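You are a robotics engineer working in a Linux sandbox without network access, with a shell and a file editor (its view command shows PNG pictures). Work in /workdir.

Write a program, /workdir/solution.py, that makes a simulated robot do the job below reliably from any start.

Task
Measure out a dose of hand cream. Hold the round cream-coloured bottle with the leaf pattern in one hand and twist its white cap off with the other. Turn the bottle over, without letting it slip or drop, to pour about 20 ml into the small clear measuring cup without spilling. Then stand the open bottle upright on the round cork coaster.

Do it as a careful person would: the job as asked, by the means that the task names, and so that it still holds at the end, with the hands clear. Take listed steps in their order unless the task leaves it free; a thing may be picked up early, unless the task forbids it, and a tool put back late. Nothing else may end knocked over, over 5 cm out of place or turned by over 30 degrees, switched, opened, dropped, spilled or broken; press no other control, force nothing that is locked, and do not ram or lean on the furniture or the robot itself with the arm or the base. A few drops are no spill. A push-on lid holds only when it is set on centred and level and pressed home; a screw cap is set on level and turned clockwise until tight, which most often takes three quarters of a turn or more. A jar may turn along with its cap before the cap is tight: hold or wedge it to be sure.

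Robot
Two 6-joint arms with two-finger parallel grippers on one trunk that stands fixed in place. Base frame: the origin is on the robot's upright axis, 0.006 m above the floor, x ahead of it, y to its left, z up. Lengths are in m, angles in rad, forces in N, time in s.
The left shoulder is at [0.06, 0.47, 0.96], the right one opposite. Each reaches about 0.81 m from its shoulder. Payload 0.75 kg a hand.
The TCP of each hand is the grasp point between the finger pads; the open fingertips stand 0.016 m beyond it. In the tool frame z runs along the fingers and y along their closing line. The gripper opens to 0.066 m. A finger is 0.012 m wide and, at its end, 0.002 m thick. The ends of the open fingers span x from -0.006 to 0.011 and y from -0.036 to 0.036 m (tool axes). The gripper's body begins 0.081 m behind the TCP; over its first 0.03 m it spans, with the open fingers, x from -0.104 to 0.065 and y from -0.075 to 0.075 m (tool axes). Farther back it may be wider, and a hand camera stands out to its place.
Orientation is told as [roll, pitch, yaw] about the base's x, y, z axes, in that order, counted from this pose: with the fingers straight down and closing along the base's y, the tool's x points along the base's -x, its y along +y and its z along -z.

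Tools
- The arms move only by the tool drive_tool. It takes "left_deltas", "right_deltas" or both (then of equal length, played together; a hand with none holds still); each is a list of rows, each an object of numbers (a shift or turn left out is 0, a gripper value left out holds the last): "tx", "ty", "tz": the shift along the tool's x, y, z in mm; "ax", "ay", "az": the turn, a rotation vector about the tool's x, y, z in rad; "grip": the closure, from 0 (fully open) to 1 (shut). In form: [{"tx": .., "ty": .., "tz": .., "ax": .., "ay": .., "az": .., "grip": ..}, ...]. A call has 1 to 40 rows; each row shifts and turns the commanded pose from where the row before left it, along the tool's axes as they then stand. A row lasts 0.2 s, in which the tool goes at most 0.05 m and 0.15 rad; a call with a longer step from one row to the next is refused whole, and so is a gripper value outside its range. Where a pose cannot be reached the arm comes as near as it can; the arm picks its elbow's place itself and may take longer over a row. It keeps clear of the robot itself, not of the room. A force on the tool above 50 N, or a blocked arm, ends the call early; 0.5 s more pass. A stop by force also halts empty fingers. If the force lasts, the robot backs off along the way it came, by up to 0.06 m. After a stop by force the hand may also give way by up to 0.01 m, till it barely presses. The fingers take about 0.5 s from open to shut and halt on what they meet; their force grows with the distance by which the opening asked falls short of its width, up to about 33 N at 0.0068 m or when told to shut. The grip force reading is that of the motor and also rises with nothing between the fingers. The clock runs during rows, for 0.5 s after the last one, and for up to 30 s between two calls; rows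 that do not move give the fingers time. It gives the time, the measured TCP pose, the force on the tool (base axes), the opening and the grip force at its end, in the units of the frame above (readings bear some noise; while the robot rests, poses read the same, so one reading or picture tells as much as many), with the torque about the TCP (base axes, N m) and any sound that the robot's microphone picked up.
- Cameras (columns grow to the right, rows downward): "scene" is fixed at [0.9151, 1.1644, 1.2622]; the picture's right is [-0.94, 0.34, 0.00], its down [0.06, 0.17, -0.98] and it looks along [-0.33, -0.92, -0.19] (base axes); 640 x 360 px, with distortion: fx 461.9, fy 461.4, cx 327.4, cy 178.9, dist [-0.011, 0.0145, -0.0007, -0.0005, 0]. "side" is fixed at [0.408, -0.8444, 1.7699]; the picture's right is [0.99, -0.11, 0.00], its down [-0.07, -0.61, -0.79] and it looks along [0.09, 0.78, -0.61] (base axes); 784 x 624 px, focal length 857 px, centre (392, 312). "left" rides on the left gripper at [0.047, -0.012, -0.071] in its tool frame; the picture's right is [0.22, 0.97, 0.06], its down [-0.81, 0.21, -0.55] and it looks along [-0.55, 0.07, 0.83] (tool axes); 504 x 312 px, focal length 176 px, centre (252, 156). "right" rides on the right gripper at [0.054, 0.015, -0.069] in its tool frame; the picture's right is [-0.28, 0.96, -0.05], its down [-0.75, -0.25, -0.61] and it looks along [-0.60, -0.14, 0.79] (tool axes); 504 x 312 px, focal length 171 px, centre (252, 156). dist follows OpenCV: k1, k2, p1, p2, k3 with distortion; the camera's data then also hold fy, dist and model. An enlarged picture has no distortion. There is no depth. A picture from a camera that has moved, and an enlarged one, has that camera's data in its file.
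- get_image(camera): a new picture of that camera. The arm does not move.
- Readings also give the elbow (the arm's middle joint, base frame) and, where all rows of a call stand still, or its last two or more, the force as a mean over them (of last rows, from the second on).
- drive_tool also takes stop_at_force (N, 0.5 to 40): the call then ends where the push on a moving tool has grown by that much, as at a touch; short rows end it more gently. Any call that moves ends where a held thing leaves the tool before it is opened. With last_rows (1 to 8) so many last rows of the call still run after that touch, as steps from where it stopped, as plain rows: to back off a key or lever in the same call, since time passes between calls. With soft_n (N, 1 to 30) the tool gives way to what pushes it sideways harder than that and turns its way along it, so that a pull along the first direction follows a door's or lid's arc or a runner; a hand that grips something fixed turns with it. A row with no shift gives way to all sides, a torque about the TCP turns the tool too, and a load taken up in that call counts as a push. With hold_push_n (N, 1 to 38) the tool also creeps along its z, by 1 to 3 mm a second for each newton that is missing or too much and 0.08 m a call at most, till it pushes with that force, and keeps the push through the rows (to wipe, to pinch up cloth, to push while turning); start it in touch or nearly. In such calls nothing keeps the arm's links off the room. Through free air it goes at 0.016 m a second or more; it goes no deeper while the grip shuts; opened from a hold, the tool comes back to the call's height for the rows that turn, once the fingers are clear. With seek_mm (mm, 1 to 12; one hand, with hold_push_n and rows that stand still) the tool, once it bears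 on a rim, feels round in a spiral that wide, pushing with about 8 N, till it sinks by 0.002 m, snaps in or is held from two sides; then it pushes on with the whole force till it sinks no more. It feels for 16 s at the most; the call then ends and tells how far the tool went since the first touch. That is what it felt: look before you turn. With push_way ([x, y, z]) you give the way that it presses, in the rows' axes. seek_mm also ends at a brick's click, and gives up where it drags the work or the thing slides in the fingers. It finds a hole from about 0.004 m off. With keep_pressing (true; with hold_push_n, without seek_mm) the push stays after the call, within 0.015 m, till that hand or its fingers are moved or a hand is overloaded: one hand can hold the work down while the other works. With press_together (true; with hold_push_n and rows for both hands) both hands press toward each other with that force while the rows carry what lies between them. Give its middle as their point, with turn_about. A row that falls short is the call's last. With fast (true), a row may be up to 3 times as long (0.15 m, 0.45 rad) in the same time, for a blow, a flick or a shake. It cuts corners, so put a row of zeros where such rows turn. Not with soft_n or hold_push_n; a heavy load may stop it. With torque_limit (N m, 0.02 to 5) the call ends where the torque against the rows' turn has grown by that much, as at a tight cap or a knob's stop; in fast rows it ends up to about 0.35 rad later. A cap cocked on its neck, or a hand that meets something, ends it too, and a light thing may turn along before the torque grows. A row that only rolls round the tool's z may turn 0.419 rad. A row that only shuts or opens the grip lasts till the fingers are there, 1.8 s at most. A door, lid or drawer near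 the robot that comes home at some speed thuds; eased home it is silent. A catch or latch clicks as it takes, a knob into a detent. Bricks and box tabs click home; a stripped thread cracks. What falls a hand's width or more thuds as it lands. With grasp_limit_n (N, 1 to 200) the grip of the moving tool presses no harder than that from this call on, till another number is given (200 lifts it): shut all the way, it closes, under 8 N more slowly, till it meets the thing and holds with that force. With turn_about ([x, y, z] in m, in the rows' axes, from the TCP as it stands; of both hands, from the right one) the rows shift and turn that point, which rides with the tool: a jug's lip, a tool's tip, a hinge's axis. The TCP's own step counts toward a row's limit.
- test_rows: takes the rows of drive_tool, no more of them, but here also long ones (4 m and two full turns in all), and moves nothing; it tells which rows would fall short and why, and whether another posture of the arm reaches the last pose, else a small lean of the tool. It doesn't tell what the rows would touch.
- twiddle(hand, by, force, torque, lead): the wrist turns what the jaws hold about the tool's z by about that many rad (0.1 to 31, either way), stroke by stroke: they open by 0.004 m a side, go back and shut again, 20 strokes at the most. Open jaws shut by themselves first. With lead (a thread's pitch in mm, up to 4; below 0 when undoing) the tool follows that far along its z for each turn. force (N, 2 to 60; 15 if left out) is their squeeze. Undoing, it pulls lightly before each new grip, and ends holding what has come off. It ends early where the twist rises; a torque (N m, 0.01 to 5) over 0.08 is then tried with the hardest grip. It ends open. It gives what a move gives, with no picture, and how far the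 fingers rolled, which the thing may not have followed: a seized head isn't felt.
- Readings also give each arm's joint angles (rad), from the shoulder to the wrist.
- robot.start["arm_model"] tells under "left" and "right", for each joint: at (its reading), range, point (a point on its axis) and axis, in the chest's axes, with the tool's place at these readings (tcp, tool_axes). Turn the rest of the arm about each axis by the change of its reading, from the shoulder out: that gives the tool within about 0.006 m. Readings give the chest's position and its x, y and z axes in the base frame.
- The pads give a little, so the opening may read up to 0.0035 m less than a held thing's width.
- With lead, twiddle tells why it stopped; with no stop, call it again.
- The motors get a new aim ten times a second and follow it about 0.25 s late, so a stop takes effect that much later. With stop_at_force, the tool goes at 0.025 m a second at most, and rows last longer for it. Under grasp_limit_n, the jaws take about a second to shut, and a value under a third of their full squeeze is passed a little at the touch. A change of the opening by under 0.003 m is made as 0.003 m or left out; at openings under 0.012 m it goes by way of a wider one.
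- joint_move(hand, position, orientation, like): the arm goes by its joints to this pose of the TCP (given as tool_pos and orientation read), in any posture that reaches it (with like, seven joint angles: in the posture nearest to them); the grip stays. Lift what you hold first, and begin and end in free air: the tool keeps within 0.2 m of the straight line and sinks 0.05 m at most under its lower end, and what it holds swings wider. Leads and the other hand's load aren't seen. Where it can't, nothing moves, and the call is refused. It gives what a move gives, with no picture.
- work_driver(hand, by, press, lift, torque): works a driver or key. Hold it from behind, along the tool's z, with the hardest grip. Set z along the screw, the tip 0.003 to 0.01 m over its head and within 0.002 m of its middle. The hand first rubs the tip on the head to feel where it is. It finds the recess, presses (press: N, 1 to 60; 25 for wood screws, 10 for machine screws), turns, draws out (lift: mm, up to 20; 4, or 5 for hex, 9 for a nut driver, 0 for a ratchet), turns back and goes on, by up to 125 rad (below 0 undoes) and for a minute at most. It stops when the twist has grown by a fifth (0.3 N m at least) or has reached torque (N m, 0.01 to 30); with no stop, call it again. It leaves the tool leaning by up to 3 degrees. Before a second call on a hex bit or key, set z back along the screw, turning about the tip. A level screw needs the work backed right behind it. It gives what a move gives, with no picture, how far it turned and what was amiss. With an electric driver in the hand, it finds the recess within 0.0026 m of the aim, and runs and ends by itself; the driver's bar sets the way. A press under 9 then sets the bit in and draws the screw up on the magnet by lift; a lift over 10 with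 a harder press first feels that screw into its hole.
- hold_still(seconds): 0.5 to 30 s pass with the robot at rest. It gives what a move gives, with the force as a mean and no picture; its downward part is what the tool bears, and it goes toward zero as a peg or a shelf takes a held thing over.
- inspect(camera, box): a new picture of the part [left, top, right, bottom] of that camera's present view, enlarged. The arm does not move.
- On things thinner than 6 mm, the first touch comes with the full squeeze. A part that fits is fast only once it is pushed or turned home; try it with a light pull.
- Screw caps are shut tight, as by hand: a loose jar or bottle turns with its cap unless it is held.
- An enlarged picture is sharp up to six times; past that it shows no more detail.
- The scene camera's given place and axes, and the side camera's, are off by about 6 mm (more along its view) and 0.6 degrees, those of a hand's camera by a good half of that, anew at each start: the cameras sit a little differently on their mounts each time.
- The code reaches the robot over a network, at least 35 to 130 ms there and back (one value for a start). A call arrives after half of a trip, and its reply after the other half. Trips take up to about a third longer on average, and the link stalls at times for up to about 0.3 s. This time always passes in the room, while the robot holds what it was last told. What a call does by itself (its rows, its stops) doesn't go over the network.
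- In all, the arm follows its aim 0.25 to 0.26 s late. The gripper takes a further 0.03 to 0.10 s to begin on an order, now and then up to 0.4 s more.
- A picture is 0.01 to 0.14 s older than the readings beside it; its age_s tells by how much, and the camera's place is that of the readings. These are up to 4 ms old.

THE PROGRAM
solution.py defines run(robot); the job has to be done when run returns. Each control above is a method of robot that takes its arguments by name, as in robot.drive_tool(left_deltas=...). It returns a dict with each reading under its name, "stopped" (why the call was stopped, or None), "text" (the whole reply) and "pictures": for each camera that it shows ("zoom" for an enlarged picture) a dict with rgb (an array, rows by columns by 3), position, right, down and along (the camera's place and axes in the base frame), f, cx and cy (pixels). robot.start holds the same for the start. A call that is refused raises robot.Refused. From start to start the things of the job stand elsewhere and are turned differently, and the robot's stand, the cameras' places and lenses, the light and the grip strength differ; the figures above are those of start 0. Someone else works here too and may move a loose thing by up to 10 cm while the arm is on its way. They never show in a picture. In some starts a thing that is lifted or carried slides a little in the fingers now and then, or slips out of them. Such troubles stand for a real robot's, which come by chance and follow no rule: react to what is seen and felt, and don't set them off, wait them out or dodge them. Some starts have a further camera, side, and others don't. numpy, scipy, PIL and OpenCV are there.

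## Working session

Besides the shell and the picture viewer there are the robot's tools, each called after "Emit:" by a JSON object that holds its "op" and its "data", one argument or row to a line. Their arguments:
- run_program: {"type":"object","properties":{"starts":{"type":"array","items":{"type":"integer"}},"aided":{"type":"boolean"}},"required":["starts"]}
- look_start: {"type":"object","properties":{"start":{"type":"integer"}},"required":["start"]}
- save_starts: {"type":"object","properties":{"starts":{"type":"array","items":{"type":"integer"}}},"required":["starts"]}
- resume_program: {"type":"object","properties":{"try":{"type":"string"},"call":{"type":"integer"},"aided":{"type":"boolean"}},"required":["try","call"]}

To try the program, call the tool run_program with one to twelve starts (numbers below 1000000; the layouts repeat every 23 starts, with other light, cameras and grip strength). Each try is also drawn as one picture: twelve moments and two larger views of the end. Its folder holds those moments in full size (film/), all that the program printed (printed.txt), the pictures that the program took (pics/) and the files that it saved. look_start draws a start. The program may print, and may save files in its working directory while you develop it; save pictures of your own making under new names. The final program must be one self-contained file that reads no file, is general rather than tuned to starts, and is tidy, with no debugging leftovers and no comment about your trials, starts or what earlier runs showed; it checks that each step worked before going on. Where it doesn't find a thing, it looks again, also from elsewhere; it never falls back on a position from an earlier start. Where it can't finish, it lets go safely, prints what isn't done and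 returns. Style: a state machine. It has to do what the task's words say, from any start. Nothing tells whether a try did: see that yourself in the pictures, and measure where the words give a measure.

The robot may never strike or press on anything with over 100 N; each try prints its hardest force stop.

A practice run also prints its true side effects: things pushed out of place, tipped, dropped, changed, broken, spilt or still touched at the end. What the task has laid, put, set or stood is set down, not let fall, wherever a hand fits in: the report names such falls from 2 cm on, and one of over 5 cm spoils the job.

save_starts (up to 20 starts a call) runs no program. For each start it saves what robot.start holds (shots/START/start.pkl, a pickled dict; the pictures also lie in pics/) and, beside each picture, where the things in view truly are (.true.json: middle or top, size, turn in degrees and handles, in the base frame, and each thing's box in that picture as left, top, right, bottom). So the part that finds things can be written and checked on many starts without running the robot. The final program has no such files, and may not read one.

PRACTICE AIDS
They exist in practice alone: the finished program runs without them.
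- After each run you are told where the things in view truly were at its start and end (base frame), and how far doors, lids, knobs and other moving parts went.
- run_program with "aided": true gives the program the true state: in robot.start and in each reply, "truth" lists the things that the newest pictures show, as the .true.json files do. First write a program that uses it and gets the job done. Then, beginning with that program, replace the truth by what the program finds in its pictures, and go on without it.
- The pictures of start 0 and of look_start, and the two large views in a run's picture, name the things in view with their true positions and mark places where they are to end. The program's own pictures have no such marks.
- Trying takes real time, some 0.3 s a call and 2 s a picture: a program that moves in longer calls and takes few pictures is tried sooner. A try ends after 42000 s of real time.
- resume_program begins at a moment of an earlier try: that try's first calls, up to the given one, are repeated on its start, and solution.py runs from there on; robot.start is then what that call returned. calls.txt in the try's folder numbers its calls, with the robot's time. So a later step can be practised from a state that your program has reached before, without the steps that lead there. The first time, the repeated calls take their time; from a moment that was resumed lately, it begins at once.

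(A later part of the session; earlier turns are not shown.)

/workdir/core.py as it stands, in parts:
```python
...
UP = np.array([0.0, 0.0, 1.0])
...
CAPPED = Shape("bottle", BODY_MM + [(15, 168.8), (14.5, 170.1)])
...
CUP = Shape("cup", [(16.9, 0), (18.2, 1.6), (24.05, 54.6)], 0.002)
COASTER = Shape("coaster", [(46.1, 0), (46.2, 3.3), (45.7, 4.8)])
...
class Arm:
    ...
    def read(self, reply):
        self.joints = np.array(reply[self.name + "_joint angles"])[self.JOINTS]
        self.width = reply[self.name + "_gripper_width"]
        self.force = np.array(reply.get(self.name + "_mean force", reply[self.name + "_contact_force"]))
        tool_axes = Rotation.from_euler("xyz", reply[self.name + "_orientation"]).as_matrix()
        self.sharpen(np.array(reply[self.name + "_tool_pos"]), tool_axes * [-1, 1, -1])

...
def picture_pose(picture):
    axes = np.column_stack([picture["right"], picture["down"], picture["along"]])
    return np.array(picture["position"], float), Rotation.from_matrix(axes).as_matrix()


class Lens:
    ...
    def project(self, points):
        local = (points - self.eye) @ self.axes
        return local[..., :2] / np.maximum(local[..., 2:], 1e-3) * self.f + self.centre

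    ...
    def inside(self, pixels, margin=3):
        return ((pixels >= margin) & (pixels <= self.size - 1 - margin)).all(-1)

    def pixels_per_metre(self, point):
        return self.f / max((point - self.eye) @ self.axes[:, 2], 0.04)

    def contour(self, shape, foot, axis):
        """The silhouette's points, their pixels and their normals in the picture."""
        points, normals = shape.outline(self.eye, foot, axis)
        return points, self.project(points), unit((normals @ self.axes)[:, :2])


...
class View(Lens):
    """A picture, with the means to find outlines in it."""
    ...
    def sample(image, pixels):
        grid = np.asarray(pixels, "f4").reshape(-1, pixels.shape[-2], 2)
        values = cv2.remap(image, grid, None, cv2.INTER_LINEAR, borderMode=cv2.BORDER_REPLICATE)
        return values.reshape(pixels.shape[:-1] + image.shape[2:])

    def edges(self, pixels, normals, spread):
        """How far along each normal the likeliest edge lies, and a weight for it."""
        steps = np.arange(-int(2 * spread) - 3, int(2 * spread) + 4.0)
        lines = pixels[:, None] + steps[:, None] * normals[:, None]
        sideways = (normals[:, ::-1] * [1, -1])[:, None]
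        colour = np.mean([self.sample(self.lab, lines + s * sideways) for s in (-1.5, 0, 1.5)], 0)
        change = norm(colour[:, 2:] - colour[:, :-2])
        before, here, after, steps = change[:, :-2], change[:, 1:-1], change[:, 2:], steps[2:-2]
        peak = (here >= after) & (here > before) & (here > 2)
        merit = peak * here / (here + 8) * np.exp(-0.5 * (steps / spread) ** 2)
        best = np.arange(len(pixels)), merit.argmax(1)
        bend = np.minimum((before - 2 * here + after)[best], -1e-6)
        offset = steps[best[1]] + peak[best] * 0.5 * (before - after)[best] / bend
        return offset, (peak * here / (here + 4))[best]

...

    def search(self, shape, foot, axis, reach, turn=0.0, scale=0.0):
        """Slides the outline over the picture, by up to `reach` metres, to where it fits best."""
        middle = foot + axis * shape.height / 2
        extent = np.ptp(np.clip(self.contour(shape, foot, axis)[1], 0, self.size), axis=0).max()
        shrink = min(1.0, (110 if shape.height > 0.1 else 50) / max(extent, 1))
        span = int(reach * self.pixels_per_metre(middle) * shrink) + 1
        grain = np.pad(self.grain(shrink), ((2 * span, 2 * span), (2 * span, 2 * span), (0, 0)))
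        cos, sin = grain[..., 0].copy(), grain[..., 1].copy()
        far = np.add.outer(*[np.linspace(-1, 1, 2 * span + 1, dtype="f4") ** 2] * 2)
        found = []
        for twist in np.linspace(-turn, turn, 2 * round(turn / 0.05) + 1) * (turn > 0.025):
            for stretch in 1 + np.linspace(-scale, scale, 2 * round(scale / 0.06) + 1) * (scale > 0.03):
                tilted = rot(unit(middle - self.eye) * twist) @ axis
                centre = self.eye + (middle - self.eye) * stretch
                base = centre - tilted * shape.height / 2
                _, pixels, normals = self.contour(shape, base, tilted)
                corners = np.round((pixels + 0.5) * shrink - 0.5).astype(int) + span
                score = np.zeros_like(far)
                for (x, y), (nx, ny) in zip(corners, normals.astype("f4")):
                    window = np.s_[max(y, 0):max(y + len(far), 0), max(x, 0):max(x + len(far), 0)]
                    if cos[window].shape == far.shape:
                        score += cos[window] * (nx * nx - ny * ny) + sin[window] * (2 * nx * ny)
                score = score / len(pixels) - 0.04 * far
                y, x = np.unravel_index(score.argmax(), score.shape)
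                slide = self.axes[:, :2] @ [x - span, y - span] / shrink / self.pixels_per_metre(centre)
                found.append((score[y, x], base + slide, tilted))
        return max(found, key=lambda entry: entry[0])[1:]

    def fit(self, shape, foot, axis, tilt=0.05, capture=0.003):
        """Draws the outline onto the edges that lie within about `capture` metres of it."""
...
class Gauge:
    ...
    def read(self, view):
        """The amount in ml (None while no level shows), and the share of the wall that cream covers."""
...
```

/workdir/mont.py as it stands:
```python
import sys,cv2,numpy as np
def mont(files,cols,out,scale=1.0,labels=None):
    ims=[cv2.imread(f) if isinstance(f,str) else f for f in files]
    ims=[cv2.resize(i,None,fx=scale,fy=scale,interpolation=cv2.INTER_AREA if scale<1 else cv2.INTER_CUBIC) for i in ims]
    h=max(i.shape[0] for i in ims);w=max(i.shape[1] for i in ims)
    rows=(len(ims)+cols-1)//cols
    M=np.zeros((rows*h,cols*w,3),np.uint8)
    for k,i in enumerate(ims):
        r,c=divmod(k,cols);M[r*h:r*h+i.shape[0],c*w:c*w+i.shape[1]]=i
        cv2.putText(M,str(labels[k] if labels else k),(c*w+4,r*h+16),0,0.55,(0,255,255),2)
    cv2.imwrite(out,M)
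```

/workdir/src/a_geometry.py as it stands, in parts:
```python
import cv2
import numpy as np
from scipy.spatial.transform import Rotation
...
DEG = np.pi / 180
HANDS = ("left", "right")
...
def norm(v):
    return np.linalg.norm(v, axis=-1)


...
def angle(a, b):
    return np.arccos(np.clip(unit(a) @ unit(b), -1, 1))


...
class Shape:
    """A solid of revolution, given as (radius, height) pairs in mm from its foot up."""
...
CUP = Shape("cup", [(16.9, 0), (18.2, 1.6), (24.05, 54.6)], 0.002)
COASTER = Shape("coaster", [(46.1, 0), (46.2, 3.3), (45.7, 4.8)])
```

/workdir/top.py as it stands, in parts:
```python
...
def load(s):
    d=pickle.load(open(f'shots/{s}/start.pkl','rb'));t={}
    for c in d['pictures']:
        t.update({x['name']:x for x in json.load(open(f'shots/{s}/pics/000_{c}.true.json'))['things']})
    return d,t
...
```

View /workdir/v/a.png

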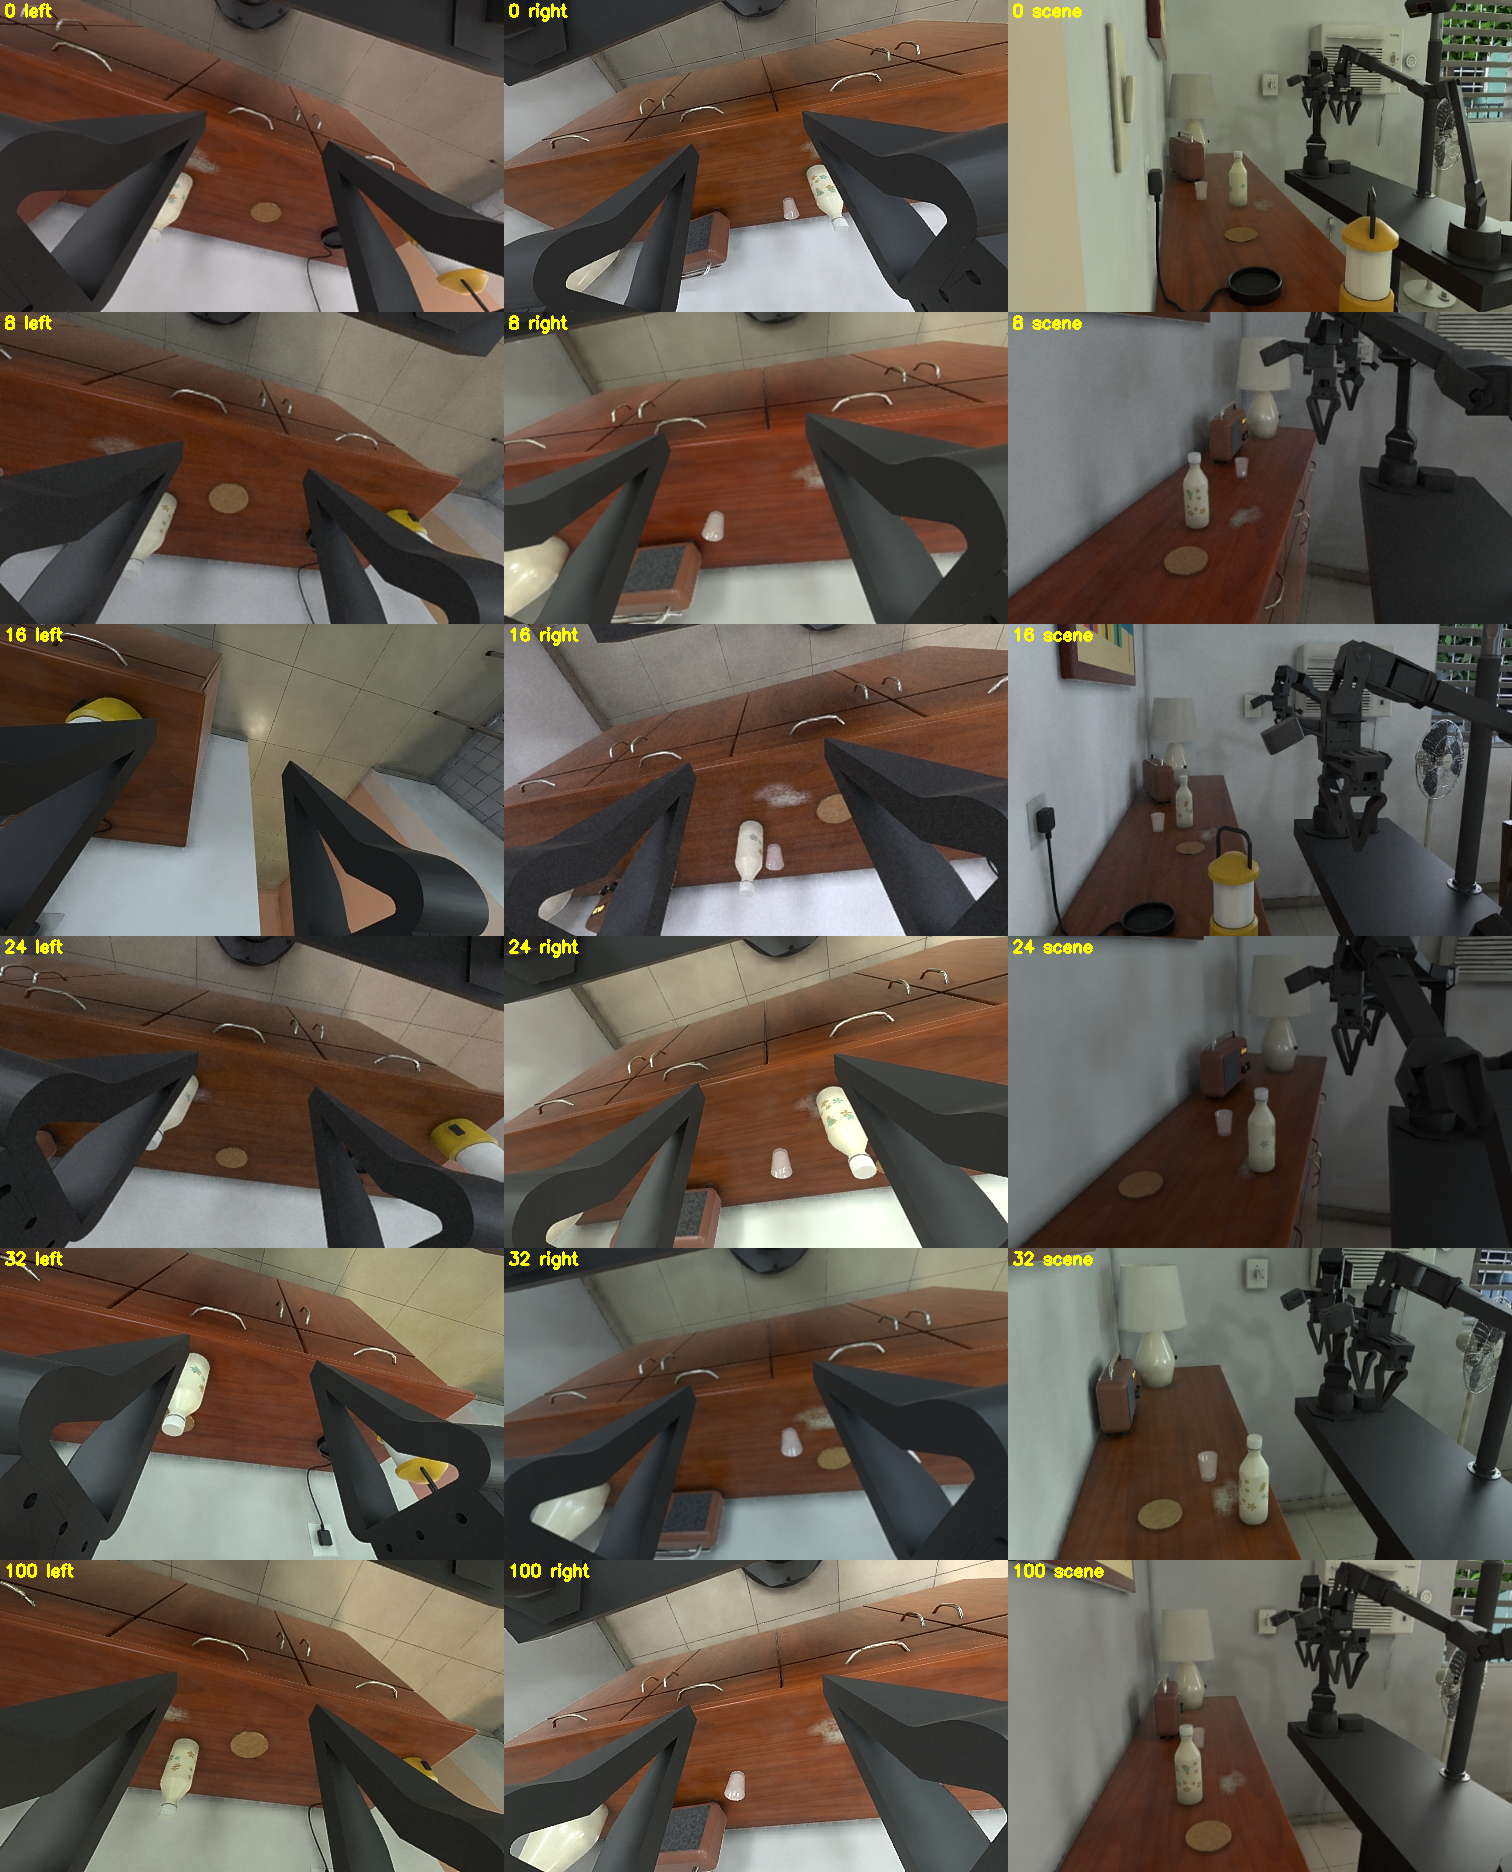

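View /workdir/v/top.png

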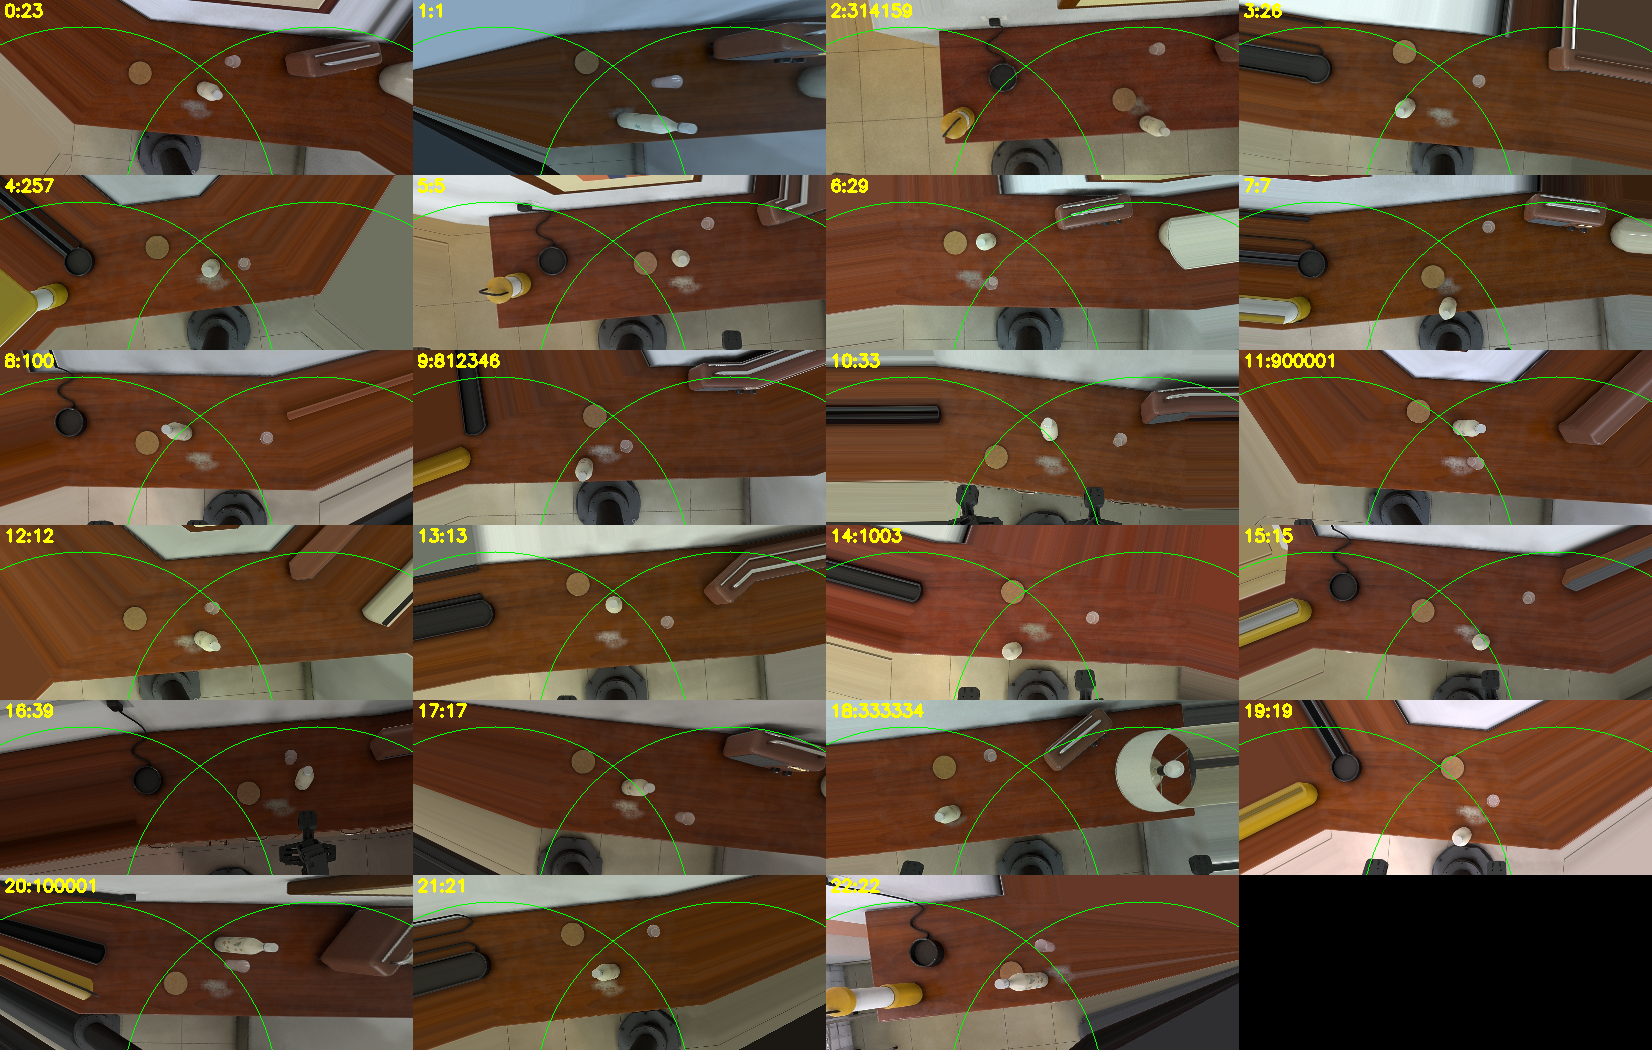

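```bash
cd /workdir && cat > t15.py <<'E'
from top import *
import matplotlib; matplotlib.use('Agg')
E
python3 -c "import matplotlib" ; cat > t15.py <<'E'
from top import *
np.set_printoptions(precision=2,suppress=True,linewidth=200)
ss=sorted(map(int,os.listdir('shots')))
NM={'bottle':('hand cream bottle',CAPPED),'cup':('measuring cup',CUP),'coaster':('cork coaster',COASTER)}
R={k:[] for k in('wood','bottle','cup','coaster')};P=[]
for s in ss:
    d,t=load(s);z=t['cork coaster']['centre'][2]-.0024
    P.append(np.r_[d['left_tool_pos'],d['right_tool_pos'],z,d['left_orientation'],d['right_orientation']])
    for c in('scene','side'):
        p=d['pictures'][c];v=View(p,*picture_pose(p))
        L=np.log(cv2.GaussianBlur(v.rgb.astype('f4'),(0,0),1)+4);F=np.dstack([L[...,0]-L[...,1],L[...,1]-L[...,2],L[...,1]])
        X,Y=np.meshgrid(np.arange(.45,.8,.01),np.arange(-.5,.5,.01));px=v.project(np.dstack([X,Y,X*0+z]));f=v.sample(F,px)[v.inside(px)]
        w=np.median(f[f[:,0]>.15],0);R['wood'].append(np.r_[w,np.percentile(f[f[:,0]>.15][:,0]-w[0],10)])
        for k,(n,sh) in NM.items():
            foot=np.r_[t[n]['centre'][:2],z]
            if not v.inside(v.contour(sh,foot,UP)[1]).all():continue
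            m=v.fit(sh,*v.search(sh,foot,UP,.03),.01)
            if m.seen<.6:continue
            q=v.contour(sh,m.foot,m.axis)[1];cen=q.mean(0);q=cen+(q-cen)*np.array([.2,.4,.6,.75])[:,None,None]
            f=np.median(v.sample(F,q).reshape(-1,3),0);R[k].append(np.r_[f,f-w,f[0]/w[0]])
for k,v in R.items(): print(k,len(v));print(np.percentile(v,[0,3,25,50,75,97,100],0))
print(np.percentile(P,[0,10,50,90,100],0))
print(np.array(P)[:23,:6])
E
python3 t15.py
```

```text
wood 120
[[ 0.25  0.08  3.39 -0.33]
 [ 0.31  0.2   3.51 -0.24]
 [ 0.43  0.34  3.74 -0.14]
 [ 0.5   0.43  3.87 -0.11]
 [ 0.58  0.59  3.97 -0.07]
 [ 0.69  0.77  4.15 -0.05]
 [ 0.71  0.91  4.29 -0.05]]
bottle 120
[[-0.14  0.03  4.52 -0.68 -0.64  0.67 -0.39]
 [-0.1   0.09  4.61 -0.66 -0.57  0.77 -0.24]
 [-0.03  0.13  4.78 -0.57 -0.4   0.91 -0.05]
 [ 0.01  0.17  4.9  -0.52 -0.27  1.04  0.01]
 [ 0.03  0.21  5.01 -0.42 -0.15  1.17  0.06]
 [ 0.09  0.27  5.24 -0.3  -0.06  1.35  0.17]
 [ 0.13  0.31  5.37 -0.26  0.03  1.43  0.29]]
cup 119
[[-0.04 -0.08  4.26 -0.58 -0.8   0.44 -0.11]
 [ 0.   -0.    4.4  -0.54 -0.67  0.58  0.01]
 [ 0.08  0.04  4.57 -0.46 -0.5   0.72  0.18]
 [ 0.12  0.08  4.64 -0.41 -0.36  0.82  0.23]
 [ 0.15  0.1   4.76 -0.32 -0.26  0.89  0.28]
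 [ 0.19  0.17  4.91 -0.21 -0.15  0.99  0.39]
 [ 0.22  0.2   5.11 -0.16 -0.07  1.05  0.52]]
coaster 115
[[-0.07  0.09  4.03 -0.51 -0.38  0.15 -0.15]
 [ 0.11  0.28  4.13 -0.41 -0.29  0.28  0.27]
 [ 0.2   0.38  4.27 -0.34 -0.14  0.5   0.4 ]
 [ 0.24  0.43  4.39 -0.29 -0.02  0.6   0.44]
 [ 0.27  0.48  4.53 -0.2   0.07  0.67  0.55]
 [ 0.31  0.58  4.81 -0.09  0.19  0.78  0.71]
 [ 0.37  0.62  5.05 -0.04  0.22  1.33  0.85]]
[[ 0.23  0.07  1.14  0.24 -0.67  1.14  0.87 -0.02  0.   -0.01 -0.01  0.   -0.  ]
 [ 0.27  0.09  1.15  0.26 -0.47  1.15  0.87  0.    0.01 -0.   -0.01  0.01 -0.  ]
 [ 0.28  0.18  1.16  0.27 -0.17  1.15  0.88  0.01  0.01  0.   -0.01  0.01  0.  ]
 [ 0.3   0.47  1.16  0.3  -0.1   1.16  0.89  0.01  0.01  0.    0.    0.01  0.  ]
 [ 0.31  0.68  1.2   0.34 -0.08  1.2   0.89  0.01  0.02  0.    0.02  0.02  0.  ]]
[[ 0.27  0.11  1.15  0.26 -0.12  1.15]
 [ 0.27  0.1   1.15  0.26 -0.13  1.15]
 [ 0.3   0.47  1.16  0.26 -0.33  1.18]
 [ 0.23  0.68  1.15  0.28 -0.09  1.16]
 [ 0.27  0.1   1.15  0.27 -0.12  1.15]
 [ 0.3   0.47  1.16  0.34 -0.37  1.15]
 [ 0.29  0.21  1.15  0.3  -0.47  1.16]
 [ 0.27  0.11  1.15  0.29 -0.2   1.15]
 [ 0.31  0.17  1.15  0.26 -0.13  1.15]
 [ 0.23  0.68  1.14  0.27 -0.1   1.15]
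 [ 0.3   0.47  1.16  0.29 -0.21  1.15]
 [ 0.27  0.1   1.16  0.26 -0.13  1.16]
 [ 0.26  0.12  1.16  0.27 -0.11  1.16]
 [ 0.27  0.1   1.16  0.26 -0.14  1.16]
 [ 0.28  0.09  1.16  0.26 -0.12  1.16]
 [ 0.3   0.47  1.16  0.28 -0.21  1.15]
 [ 0.3   0.47  1.16  0.27 -0.32  1.18]
 [ 0.3   0.47  1.16  0.27 -0.12  1.15]
 [ 0.3   0.4   1.16  0.3  -0.47  1.16]
 [ 0.28  0.07  1.15  0.28 -0.22  1.15]
 [ 0.28  0.08  1.16  0.24 -0.67  1.15]
 [ 0.27  0.1   1.15  0.27 -0.1   1.15]
 [ 0.27  0.1   1.14  0.31 -0.17  1.14]]Traceback (most recent call last):
  File "<string>", line 1, in <module>
    import matplotlib
ModuleNotFoundError: No module named 'matplotlib'
```

```bash
cd /workdir && python3 - <<'E'
import re
p='src/a_geometry.py';s=open(p).read()
s=s.replace('''COASTER = Shape("coaster", [(46.1, 0), (46.2, 3.3), (45.7, 4.8)])
''','''COASTER = Shape("coaster", [(46.1, 0), (46.2, 3.3), (45.7, 4.8)])

# Bounds on log(red / green), log(green / blue) and log(green / the wood's green).
COLOURS = {"bottle": ((-0.2, -0.1, 0.5), (0.17, 0.38, 2.5)),
           "cup": ((-0.12, -0.2, 0.3), (0.3, 0.27, 1.7)),
           "coaster": ((0.04, 0.22, 0.12), (0.42, 0.75, 1.1))}


def grid(xs, ys, z):
    return np.stack(np.broadcast_arrays(xs[:, None], ys[None], z), -1)
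''')
open(p,'w').write(s)
p='src/c_view.py';s=open(p).read()
s=s.replace('''    def edges(self, pixels, normals, spread):''','''    @cached_property
    def tints(self):
        """log(red / green), log(green / blue) and log(green) at each pixel."""
        red, green, blue = cv2.split(np.log(cv2.GaussianBlur(self.rgb.astype("f4"), (0, 0), 1) + 4))
        return np.dstack([red - green, green - blue, green])

    @cached_property
    def wood(self):
        """The tints of the sideboard, which is the commonest reddish thing."""
        reddish = self.tints[self.tints[..., 0] > 0.22]
        return np.median(reddish if len(reddish) else self.tints[0], axis=0)

    def coloured_like(self, shape, pixels):
        low, high = COLOURS[shape.kind]
        tints = self.sample(self.tints, pixels) - self.wood * [0, 0, 1]
        return ((tints > low) & (tints < high)).all(-1) & self.inside(pixels)

    def edges(self, pixels, normals, spread):''')
s=s.replace('''    def search(self, shape, foot''','''    def hunt(self, shape, level):
        """Places all over the sideboard that have a shape's colour and outline, the best first."""
        shrink = min(1.0, 380 / self.pixels_per_metre(np.array([0.6, 0, level])))
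        grain, found = self.grain(shrink), []
        steps = grid(np.arange(-0.03, 0.03, 0.004), np.arange(-0.03, 0.03, 0.004), 0).reshape(-1, 1, 3)
        core = UP * shape.height * 0.45
        for foot in grid(np.arange(0.33, 0.9, 0.06), np.arange(-0.75, 0.8, 0.06), level).reshape(-1, 3):
            shifts = steps[self.coloured_like(shape, self.project(foot + core + steps))[:, 0]]
            if len(shifts):
                points, _, normals = self.contour(shape, foot, UP)
                pixels = self.project(points + shifts)
                doubled = np.column_stack([2 * normals[:, 0] ** 2 - 1, 2 * normals.prod(1)])
                edge = np.sum(self.sample(grain, (pixels + 0.5) * shrink - 0.5) * doubled, -1)
                inner = self.project(0.6 * points + 0.4 * (foot + core) + shifts)
                score = np.mean(edge * self.inside(pixels), 1) * self.coloured_like(shape, inner).mean(1)
                found.append((score.max(), foot + shifts[score.argmax(), 0]))
        found.sort(key=lambda entry: -entry[0])
        return [(score, foot) for k, (score, foot) in enumerate(found[:8])
                if score > 0.15 and all(norm(foot - other) > 0.05 for _, other in found[:k])]

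    def search(self, shape, foot''')
open(p,'w').write(s)
p='src/a_geometry.py';s=open(p).read()
s=s.replace("import cv2\n","from functools import cached_property\n\nimport cv2\n",1);open(p,'w').write(s)
E
cat src/[a-f]_*.py > core.py
cat > t16.py <<'E'
from top import *
import time
np.set_printoptions(precision=2,suppress=True,linewidth=200)
ss=sorted(map(int,os.listdir('shots')))
NM={'bottle':('hand cream bottle',CAPPED),'cup':('measuring cup',CUP),'coaster':('cork coaster',COASTER)}
R={};tt=[]
for s in ss:
    d,t=load(s);z=t['cork coaster']['centre'][2]-.0024
    for c in('scene','side','left','right'):
        p=d['pictures'][c];v=View(p,*picture_pose(p))
        for k,(n,sh) in NM.items():
            t0=time.time();f=v.hunt(sh,.88);tt.append(time.time()-t0)
            cen=np.array(t[n]['centre']);ok=[angle(cen-v.eye,x+UP*sh.height/2-v.eye)<(10 if c in HANDS else 2.5)*DEG for _,x in f]
            a=max([sc for (sc,_),o in zip(f,ok) if o],default=0);b=max([sc for (sc,_),o in zip(f,ok) if not o],default=0)
            R.setdefault((k,c),[]).append((a,b))
            if (c not in HANDS and a<b+.1) or b>.4: print(s,c,k,'%.2f %.2f'%(a,b),[x[:2] for (sc,x),o in zip(f,ok) if not o][:1],cen[:2])
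for k,v in sorted(R.items()): print(k,*np.percentile(v,[0,10,50,90,100],0).T)
print(np.mean(tt),max(tt))
E
python3 t16.py
```

```text
0 side cup 0.93 0.46 [array([ 0.59, -0.02])] [ 0.71 -0.12]
0 left cup 0.54 0.63 [array([ 0.56, -0.01])] [ 0.71 -0.12]
0 right cup 0.83 0.49 [array([0.83, 0.3 ])] [ 0.71 -0.12]
1 scene cup 0.86 0.48 [array([ 0.66, -0.54])] [ 0.62 -0.16]
1 left cup 0.00 0.56 [array([0.71, 0.63])] [ 0.62 -0.16]
1 right cup 0.94 0.60 [array([0.64, 0.  ])] [ 0.62 -0.16]
2 scene cup 0.85 0.41 [array([ 0.41, -0.27])] [ 0.76 -0.51]
2 side bottle 0.85 0.40 [array([0.78, 0.37])] [ 0.46 -0.48]
2 side cup 0.92 0.47 [array([0.38, 0.08])] [ 0.76 -0.51]
2 right bottle 0.62 0.45 [array([ 0.84, -0.75])] [ 0.46 -0.48]
2 right cup 0.73 0.51 [array([ 0.58, -0.58])] [ 0.76 -0.51]
3 side cup 0.94 0.51 [array([0.5 , 0.02])] [ 0.63 -0.15]
3 left bottle 0.00 0.52 [array([0.84, 0.44])] [0.53 0.13]
3 left cup 0.00 0.46 [array([0.48, 0.77])] [ 0.63 -0.15]
4 scene cup 0.32 0.53 [array([ 0.76, -0.55])] [ 0.6  -0.16]
4 side cup 0.95 0.64 [array([0.45, 0.65])] [ 0.6  -0.16]
4 left bottle 0.00 0.57 [array([0.86, 0.53])] [ 0.59 -0.04]
4 left cup 0.00 0.49 [array([0.82, 0.51])] [ 0.6  -0.16]
4 right bottle 0.68 0.44 [array([ 0.68, -0.66])] [ 0.59 -0.04]
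4 right cup 0.93 0.43 [array([ 0.54, -0.02])] [ 0.6  -0.16]
5 scene cup 0.83 0.46 [array([ 0.65, -0.76])] [ 0.76 -0.37]
5 side bottle 0.95 0.46 [array([0.85, 0.26])] [ 0.62 -0.26]
5 side cup 0.93 0.64 [array([ 0.61, -0.27])] [ 0.76 -0.37]
5 left bottle 0.00 0.53 [array([0.41, 0.5 ])] [ 0.62 -0.26]
5 left cup 0.00 0.53 [array([0.56, 0.35])] [ 0.76 -0.37]
5 right cup 0.76 0.51 [array([0.86, 0.02])] [ 0.76 -0.37]
6 side cup 0.92 0.49 [array([0.56, 0.25])] [0.53 0.14]
6 left cup 0.91 0.41 [array([0.65, 0.15])] [0.53 0.14]
6 right cup 0.00 0.42 [array([0.86, 0.02])] [0.53 0.14]
7 scene cup 0.92 0.40 [array([ 0.41, -0.37])] [ 0.74 -0.2 ]
7 side cup 0.96 0.54 [array([ 0.44, -0.03])] [ 0.74 -0.2 ]
8 scene cup 0.87 0.48 [array([ 0.77, -0.27])] [ 0.59 -0.27]
8 side bottle 0.95 0.45 [array([0.37, 0.  ])] [0.62 0.06]
8 side cup 0.93 0.43 [array([0.6 , 0.06])] [ 0.59 -0.27]
8 left bottle 0.36 0.44 [array([0.8 , 0.48])] [0.62 0.06]
8 left cup 0.00 0.57 [array([0.6 , 0.05])] [ 0.59 -0.27]
9 left cup 0.00 0.48 [array([0.48, 0.76])] [ 0.57 -0.04]
10 scene cup 0.67 0.50 [array([ 0.64, -0.52])] [ 0.58 -0.37]
10 side cup 0.86 0.60 [array([0.53, 0.62])] [ 0.58 -0.37]
10 right cup 0.91 0.48 [array([ 0.64, -0.1 ])] [ 0.58 -0.37]
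11 scene cup 0.88 0.48 [array([ 0.77, -0.4 ])] [ 0.5  -0.13]
11 right cup 0.93 0.46 [array([ 0.65, -0.06])] [ 0.5  -0.13]
12 right cup 0.92 0.48 [array([ 0.5 , -0.02])] [ 0.63 -0.03]
13 scene cup 0.87 0.47 [array([0.66, 0.24])] [ 0.57 -0.21]
13 side cup 0.94 0.65 [array([0.63, 0.01])] [ 0.57 -0.21]
13 left cup 0.26 0.43 [array([ 0.65, -0.02])] [ 0.57 -0.21]
13 right cup 0.93 0.65 [array([ 0.6 , -0.02])] [ 0.57 -0.21]
14 scene cup 0.90 0.51 [array([ 0.5 , -0.16])] [ 0.57 -0.25]
14 side bottle 0.91 0.60 [array([ 0.57, -0.25])] [0.44 0.05]
14 side cup 0.94 0.46 [array([0.45, 0.08])] [ 0.57 -0.25]
15 scene bottle 0.73 0.47 [array([0.86, 0.64])] [ 0.48 -0.17]
15 scene cup 0.87 0.55 [array([0.57, 0.76])] [ 0.65 -0.36]
15 side cup 0.94 0.61 [array([ 0.48, -0.16])] [ 0.65 -0.36]
15 left bottle 0.00 0.42 [array([0.88, 0.33])] [ 0.48 -0.17]
15 left cup 0.00 0.46 [array([0.65, 0.54])] [ 0.65 -0.36]
15 right cup 0.91 0.60 [array([ 0.7 , -0.14])] [ 0.65 -0.36]
16 side cup 0.91 0.42 [array([ 0.64, -0.67])] [ 0.71 -0.36]
16 left bottle 0.00 0.47 [array([0.48, 0.58])] [ 0.62 -0.41]
17 scene cup 0.90 0.49 [array([0.72, 0.17])] [ 0.48 -0.26]
17 scene coaster 0.00 0.42 [array([0.76, 0.58])] [0.7  0.12]
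17 side cup 0.93 0.55 [array([ 0.53, -0.03])] [ 0.48 -0.26]
17 left cup 0.00 0.50 [array([0.69, 0.71])] [ 0.48 -0.26]
17 right cup 0.94 0.47 [array([ 0.63, -0.07])] [ 0.48 -0.26]
18 scene cup 0.90 0.53 [array([0.52, 0.12])] [0.72 0.14]
18 side cup 0.93 0.44 [array([ 0.65, -0.33])] [0.72 0.14]
19 scene cup 0.78 0.41 [array([0.54, 0.76])] [ 0.55 -0.22]
19 side cup 0.96 0.63 [array([ 0.42, -0.11])] [ 0.55 -0.22]
19 left bottle 0.00 0.45 [array([0.88, 0.44])] [ 0.41 -0.1 ]
19 right cup 0.94 0.40 [array([0.33, 0.02])] [ 0.55 -0.22]
20 scene cup 0.93 0.53 [array([ 0.72, -0.3 ])] [ 0.59 -0.11]
20 side cup 0.90 0.50 [array([0.59, 0.76])] [ 0.59 -0.11]
21 scene bottle 0.84 0.45 [array([0.66, 0.78])] [0.57 0.  ]
21 scene cup 0.90 0.48 [array([ 0.56, -0.02])] [ 0.72 -0.17]
21 scene coaster 0.71 0.46 [array([0.63, 0.66])] [0.71 0.16]
21 side cup 0.95 0.41 [array([ 0.38, -0.03])] [ 0.72 -0.17]
21 left cup 0.35 0.47 [array([0.76, 0.68])] [ 0.72 -0.17]
21 right cup 0.94 0.55 [array([ 0.56, -0.01])] [ 0.72 -0.17]
22 side cup 0.94 0.67 [array([0.45, 0.54])] [ 0.66 -0.1 ]
22 left bottle 0.00 0.40 [array([0.77, 0.7 ])] [ 0.53 -0.06]
22 left cup 0.00 0.44 [array([0.76, 0.69])] [ 0.66 -0.1 ]
23 scene cup 0.88 0.50 [array([ 0.58, -0.35])] [ 0.71 -0.12]
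23 side cup 0.94 0.57 [array([0.6, 0. ])] [ 0.71 -0.12]
24 scene cup 0.90 0.56 [array([ 0.58, -0.41])] [ 0.62 -0.16]
24 side cup 0.90 0.45 [array([0.42, 0.78])] [ 0.62 -0.16]
24 right cup 0.95 0.62 [array([ 0.66, -0.  ])] [ 0.62 -0.16]
25 scene cup 0.59 0.51 [array([ 0.71, -0.4 ])] [ 0.76 -0.51]
25 scene coaster 0.32 0.22 [array([0.45, 0.36])] [ 0.56 -0.39]
25 side cup 0.94 0.49 [array([ 0.46, -0.47])] [ 0.76 -0.51]
25 right bottle 0.92 0.44 [array([ 0.86, -0.75])] [ 0.46 -0.48]
25 right cup 0.69 0.65 [array([ 0.59, -0.55])] [ 0.76 -0.51]
26 scene bottle 0.66 0.50 [array([0.89, 0.73])] [0.53 0.13]
26 side cup 0.94 0.56 [array([0.54, 0.12])] [ 0.63 -0.15]
26 side coaster 0.95 0.41 [array([ 0.72, -0.47])] [0.74 0.14]
26 left cup 0.00 0.45 [array([0.74, 0.12])] [ 0.63 -0.15]
27 scene cup 0.63 0.51 [array([0.59, 0.43])] [ 0.6  -0.16]
27 side cup 0.93 0.62 [array([0.43, 0.69])] [ 0.6  -0.16]
27 left cup 0.00 0.46 [array([0.41, 0.68])] [ 0.6  -0.16]
28 side cup 0.90 0.54 [array([0.51, 0.46])] [ 0.76 -0.37]
28 left bottle 0.00 0.52 [array([0.41, 0.5 ])] [ 0.62 -0.26]
28 left cup 0.00 0.53 [array([0.57, 0.36])] [ 0.76 -0.37]
28 right cup 0.79 0.48 [array([ 0.61, -0.25])] [ 0.76 -0.37]
29 scene cup 0.88 0.46 [array([ 0.67, -0.06])] [0.53 0.14]
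29 side bottle 0.97 0.45 [array([ 0.89, -0.44])] [0.69 0.15]
29 side cup 0.92 0.60 [array([0.69, 0.14])] [0.53 0.14]
29 left cup 0.92 0.45 [array([0.74, 0.78])] [0.53 0.14]
30 side cup 0.48 0.46 [array([ 0.42, -0.04])] [ 0.74 -0.2 ]
30 side coaster 0.00 0.00 [] [0.55 0.02]
30 left bottle 0.00 0.63 [array([0.85, 0.56])] [ 0.43 -0.04]
30 right cup 0.76 0.60 [array([0.59, 0.01])] [ 0.74 -0.2 ]
31 scene cup 0.83 0.43 [array([0.64, 0.56])] [ 0.59 -0.27]
31 side cup 0.94 0.47 [array([0.6 , 0.07])] [ 0.59 -0.27]
31 left bottle 0.72 0.50 [array([0.69, 0.66])] [0.62 0.06]
31 left cup 0.00 0.49 [array([0.69, 0.66])] [ 0.59 -0.27]
31 right cup 0.94 0.51 [array([0.6 , 0.05])] [ 0.59 -0.27]
32 side bottle 0.94 0.43 [array([0.34, 0.03])] [0.49 0.11]
32 side cup 0.95 0.56 [array([0.48, 0.12])] [ 0.57 -0.04]
32 left cup 0.30 0.64 [array([0.44, 0.14])] [ 0.57 -0.04]
33 scene cup 0.85 0.52 [array([ 0.71, -0.44])] [ 0.58 -0.37]
33 side bottle 0.97 0.53 [array([ 0.48, -0.11])] [ 0.61 -0.1 ]
33 side cup 0.94 0.69 [array([ 0.6, -0.1])] [ 0.58 -0.37]
33 left cup 0.00 0.42 [array([0.71, 0.62])] [ 0.58 -0.37]
33 right bottle 0.73 0.42 [array([0.89, 0.03])] [ 0.61 -0.1 ]
33 right cup 0.92 0.49 [array([ 0.62, -0.1 ])] [ 0.58 -0.37]
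34 scene cup 0.85 0.55 [array([ 0.72, -0.48])] [ 0.5  -0.13]
34 side bottle 0.95 0.41 [array([0.37, 0.  ])] [ 0.64 -0.08]
34 side cup 0.91 0.56 [array([ 0.51, -0.05])] [ 0.5  -0.13]
35 scene cup 0.81 0.45 [array([0.48, 0.52])] [ 0.63 -0.03]
35 right bottle 0.90 0.45 [array([ 0.9 , -0.38])] [0.5 0. ]
35 right cup 0.84 0.42 [array([0.83, 0.36])] [ 0.63 -0.03]
36 scene cup 0.88 0.55 [array([ 0.69, -0.37])] [ 0.57 -0.21]
36 side cup 0.94 0.43 [array([0.54, 0.72])] [ 0.57 -0.21]
36 left cup 0.00 0.46 [array([ 0.65, -0.02])] [ 0.57 -0.21]
37 scene cup 0.88 0.42 [array([ 0.52, -0.  ])] [ 0.57 -0.25]
37 side bottle 0.96 0.44 [array([ 0.36, -0.18])] [0.44 0.05]
37 side cup 0.92 0.63 [array([0.43, 0.04])] [ 0.57 -0.25]
37 left cup 0.00 0.61 [array([0.58, 0.02])] [ 0.57 -0.25]
38 scene cup 0.90 0.46 [array([ 0.41, -0.51])] [ 0.65 -0.36]
38 side cup 0.93 0.50 [array([ 0.46, -0.16])] [ 0.65 -0.36]
38 left cup 0.00 0.49 [array([0.64, 0.57])] [ 0.65 -0.36]
38 right cup 0.91 0.61 [array([ 0.68, -0.14])] [ 0.65 -0.36]
39 scene bottle 0.78 0.49 [array([0.81, 0.48])] [ 0.62 -0.41]
39 scene cup 0.86 0.51 [array([ 0.6 , -0.25])] [ 0.71 -0.36]
39 side cup 0.89 0.52 [array([ 0.61, -0.4 ])] [ 0.71 -0.36]
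100 scene cup 0.36 0.47 [array([ 0.64, -0.31])] [ 0.59 -0.27]
100 side cup 0.95 0.53 [array([ 0.38, -0.05])] [ 0.59 -0.27]
100 left bottle 0.72 0.49 [array([0.83, 0.48])] [0.62 0.06]
100 left cup 0.00 0.54 [array([0.82, 0.48])] [ 0.59 -0.27]
100 right cup 0.96 0.44 [array([ 0.67, -0.74])] [ 0.59 -0.27]
257 scene bottle 0.77 0.44 [array([0.69, 0.74])] [ 0.59 -0.04]
257 scene cup 0.87 0.51 [array([0.46, 0.76])] [ 0.6  -0.16]
257 side cup 0.95 0.54 [array([ 0.6 , -0.06])] [ 0.6  -0.16]
257 left cup 0.00 0.52 [array([ 0.7 , -0.08])] [ 0.6  -0.16]
1003 scene cup 0.89 0.51 [array([0.44, 0.07])] [ 0.57 -0.25]
1003 side bottle 0.92 0.41 [array([0.4 , 0.03])] [0.44 0.05]
1003 side cup 0.94 0.45 [array([0.46, 0.06])] [ 0.57 -0.25]
1003 left bottle 0.80 0.46 [array([0.8 , 0.78])] [0.44 0.05]
1003 left cup 0.00 0.58 [array([0.58, 0.01])] [ 0.57 -0.25]
4567 scene cup 0.88 0.54 [array([ 0.65, -0.28])] [ 0.57 -0.21]
4567 side cup 0.93 0.59 [array([ 0.62, -0.01])] [ 0.57 -0.21]
4567 right cup 0.94 0.66 [array([ 0.6 , -0.02])] [ 0.57 -0.21]
9999 scene cup 0.72 0.51 [array([ 0.78, -0.67])] [ 0.48 -0.26]
9999 side cup 0.94 0.53 [array([ 0.55, -0.01])] [ 0.48 -0.26]
9999 left cup 0.00 0.47 [array([0.7 , 0.71])] [ 0.48 -0.26]
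9999 right cup 0.93 0.49 [array([ 0.7 , -0.07])] [ 0.48 -0.26]
12345 side cup 0.94 0.56 [array([ 0.59, -0.06])] [ 0.48 -0.26]
12345 left cup 0.34 0.42 [array([0.7 , 0.73])] [ 0.48 -0.26]
54321 scene cup 0.88 0.55 [array([ 0.64, -0.56])] [0.72 0.14]
54321 side cup 0.93 0.47 [array([0.49, 0.3 ])] [0.72 0.14]
54321 left cup 0.86 0.63 [array([0.72, 0.33])] [0.72 0.14]
77777 scene cup 0.90 0.46 [array([ 0.38, -0.22])] [ 0.57 -0.25]
77777 side cup 0.92 0.44 [array([0.45, 0.05])] [ 0.57 -0.25]
77777 left bottle 0.83 0.72 [array([0.85, 0.48])] [0.44 0.05]
77777 left cup 0.00 0.60 [array([0.59, 0.01])] [ 0.57 -0.25]
100001 side bottle 0.91 0.47 [array([ 0.86, -0.56])] [ 0.67 -0.09]
100001 side cup 0.91 0.51 [array([ 0.52, -0.03])] [ 0.59 -0.11]
100001 left bottle 0.00 0.42 [array([0.67, 0.74])] [ 0.67 -0.09]
100001 left cup 0.00 0.46 [array([0.6 , 0.62])] [ 0.59 -0.11]
222222 side cup 0.94 0.54 [array([ 0.51, -0.09])] [ 0.55 -0.22]
222222 left cup 0.00 0.47 [array([0.61, 0.58])] [ 0.55 -0.22]
271828 scene cup 0.87 0.57 [array([ 0.44, -0.3 ])] [ 0.57 -0.25]
271828 side cup 0.87 0.52 [array([0.49, 0.78])] [ 0.57 -0.25]
271828 left bottle 0.84 0.68 [array([0.85, 0.48])] [0.44 0.05]
271828 left cup 0.00 0.57 [array([0.76, 0.67])] [ 0.57 -0.25]
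314159 side bottle 0.88 0.44 [array([ 0.9 , -0.48])] [ 0.46 -0.48]
314159 side cup 0.91 0.52 [array([0.86, 0.17])] [ 0.76 -0.51]
314159 right cup 0.78 0.64 [array([ 0.56, -0.52])] [ 0.76 -0.51]
333334 scene cup 0.89 0.58 [array([0.64, 0.13])] [0.72 0.14]
333334 side bottle 0.93 0.46 [array([ 0.54, -0.49])] [0.5 0.3]
333334 side cup 0.95 0.50 [array([ 0.66, -0.57])] [0.72 0.14]
333334 left cup 0.86 0.66 [array([0.69, 0.37])] [0.72 0.14]
333334 right bottle 0.00 0.41 [array([ 0.69, -0.38])] [0.5 0.3]
456789 side cup 0.87 0.58 [array([0.5 , 0.67])] [ 0.57 -0.04]
456789 left bottle 0.64 0.62 [array([0.81, 0.55])] [0.49 0.11]
456789 left cup 0.00 0.58 [array([0.59, 0.11])] [ 0.57 -0.04]
500000 scene cup 0.90 0.42 [array([0.88, 0.3 ])] [ 0.63 -0.15]
500000 side cup 0.91 0.42 [array([ 0.5 , -0.01])] [ 0.63 -0.15]
500000 left cup 0.39 0.58 [array([0.73, 0.12])] [ 0.63 -0.15]
612345 side cup 0.83 0.57 [array([0.44, 0.4 ])] [ 0.71 -0.36]
700007 scene cup 0.84 0.43 [array([ 0.43, -0.5 ])] [ 0.76 -0.51]
700007 scene coaster 0.00 0.47 [array([0.76, 0.57])] [ 0.56 -0.39]
700007 side bottle 0.91 0.42 [array([ 0.9 , -0.63])] [ 0.46 -0.48]
700007 side cup 0.95 0.45 [array([ 0.45, -0.51])] [ 0.76 -0.51]
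700007 right cup 0.63 0.63 [array([ 0.58, -0.57])] [ 0.76 -0.51]
812346 side cup 0.94 0.55 [array([0.5 , 0.12])] [ 0.57 -0.04]
812346 left bottle 0.87 0.67 [array([0.82, 0.56])] [0.49 0.11]
812346 left cup 0.00 0.62 [array([0.59, 0.1 ])] [ 0.57 -0.04]
900001 scene cup 0.84 0.51 [array([ 0.63, -0.43])] [ 0.5  -0.13]
900001 side cup 0.90 0.59 [array([ 0.51, -0.04])] [ 0.5  -0.13]
900001 left cup 0.00 0.44 [array([0.65, 0.67])] [ 0.5  -0.13]
900001 right cup 0.93 0.45 [array([ 0.65, -0.05])] [ 0.5  -0.13]
999999 scene bottle 0.85 0.43 [array([0.84, 0.  ])] [ 0.62 -0.26]
999999 scene cup 0.88 0.49 [array([ 0.58, -0.62])] [ 0.76 -0.37]
999999 left bottle 0.00 0.49 [array([0.4 , 0.49])] [ 0.62 -0.26]
999999 left cup 0.00 0.52 [array([0.56, 0.34])] [ 0.76 -0.37]
999999 right bottle 0.78 0.47 [array([0.84, 0.27])] [ 0.62 -0.26]
999999 right cup 0.75 0.50 [array([0.87, 0.3 ])] [ 0.76 -0.37]
('bottle', 'left') [0.   0.   0.   0.83 0.87] [0.19 0.3  0.36 0.54 0.72]
('bottle', 'right') [0.   0.   0.33 0.86 0.92] [0.   0.19 0.32 0.41 0.47]
('bottle', 'scene') [0.46 0.64 0.81 0.89 0.92] [0.   0.23 0.31 0.4  0.5 ]
('bottle', 'side') [0.48 0.83 0.91 0.95 0.98] [0.21 0.28 0.34 0.45 0.6 ]
('coaster', 'left') [0.   0.   0.57 0.86 0.9 ] [0.   0.   0.22 0.29 0.39]
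('coaster', 'right') [0.   0.   0.   0.79 0.87] [0.   0.   0.   0.23 0.4 ]
('coaster', 'scene') [0.   0.39 0.76 0.87 0.89] [0.   0.   0.   0.33 0.47]
('coaster', 'side') [0.   0.82 0.91 0.94 0.96] [0.   0.   0.   0.27 0.41]
('cup', 'left') [0.   0.   0.   0.47 0.92] [0.23 0.32 0.46 0.6  0.66]
('cup', 'right') [0.   0.   0.92 0.95 0.96] [0.   0.29 0.4  0.61 0.66]
('cup', 'scene') [0.32 0.71 0.87 0.9  0.93] [0.3  0.36 0.47 0.55 0.58]
('cup', 'side') [0.48 0.9  0.93 0.95 0.96] [0.27 0.4  0.52 0.63 0.69]
0.2601021501753065 0.9815857410430908
```

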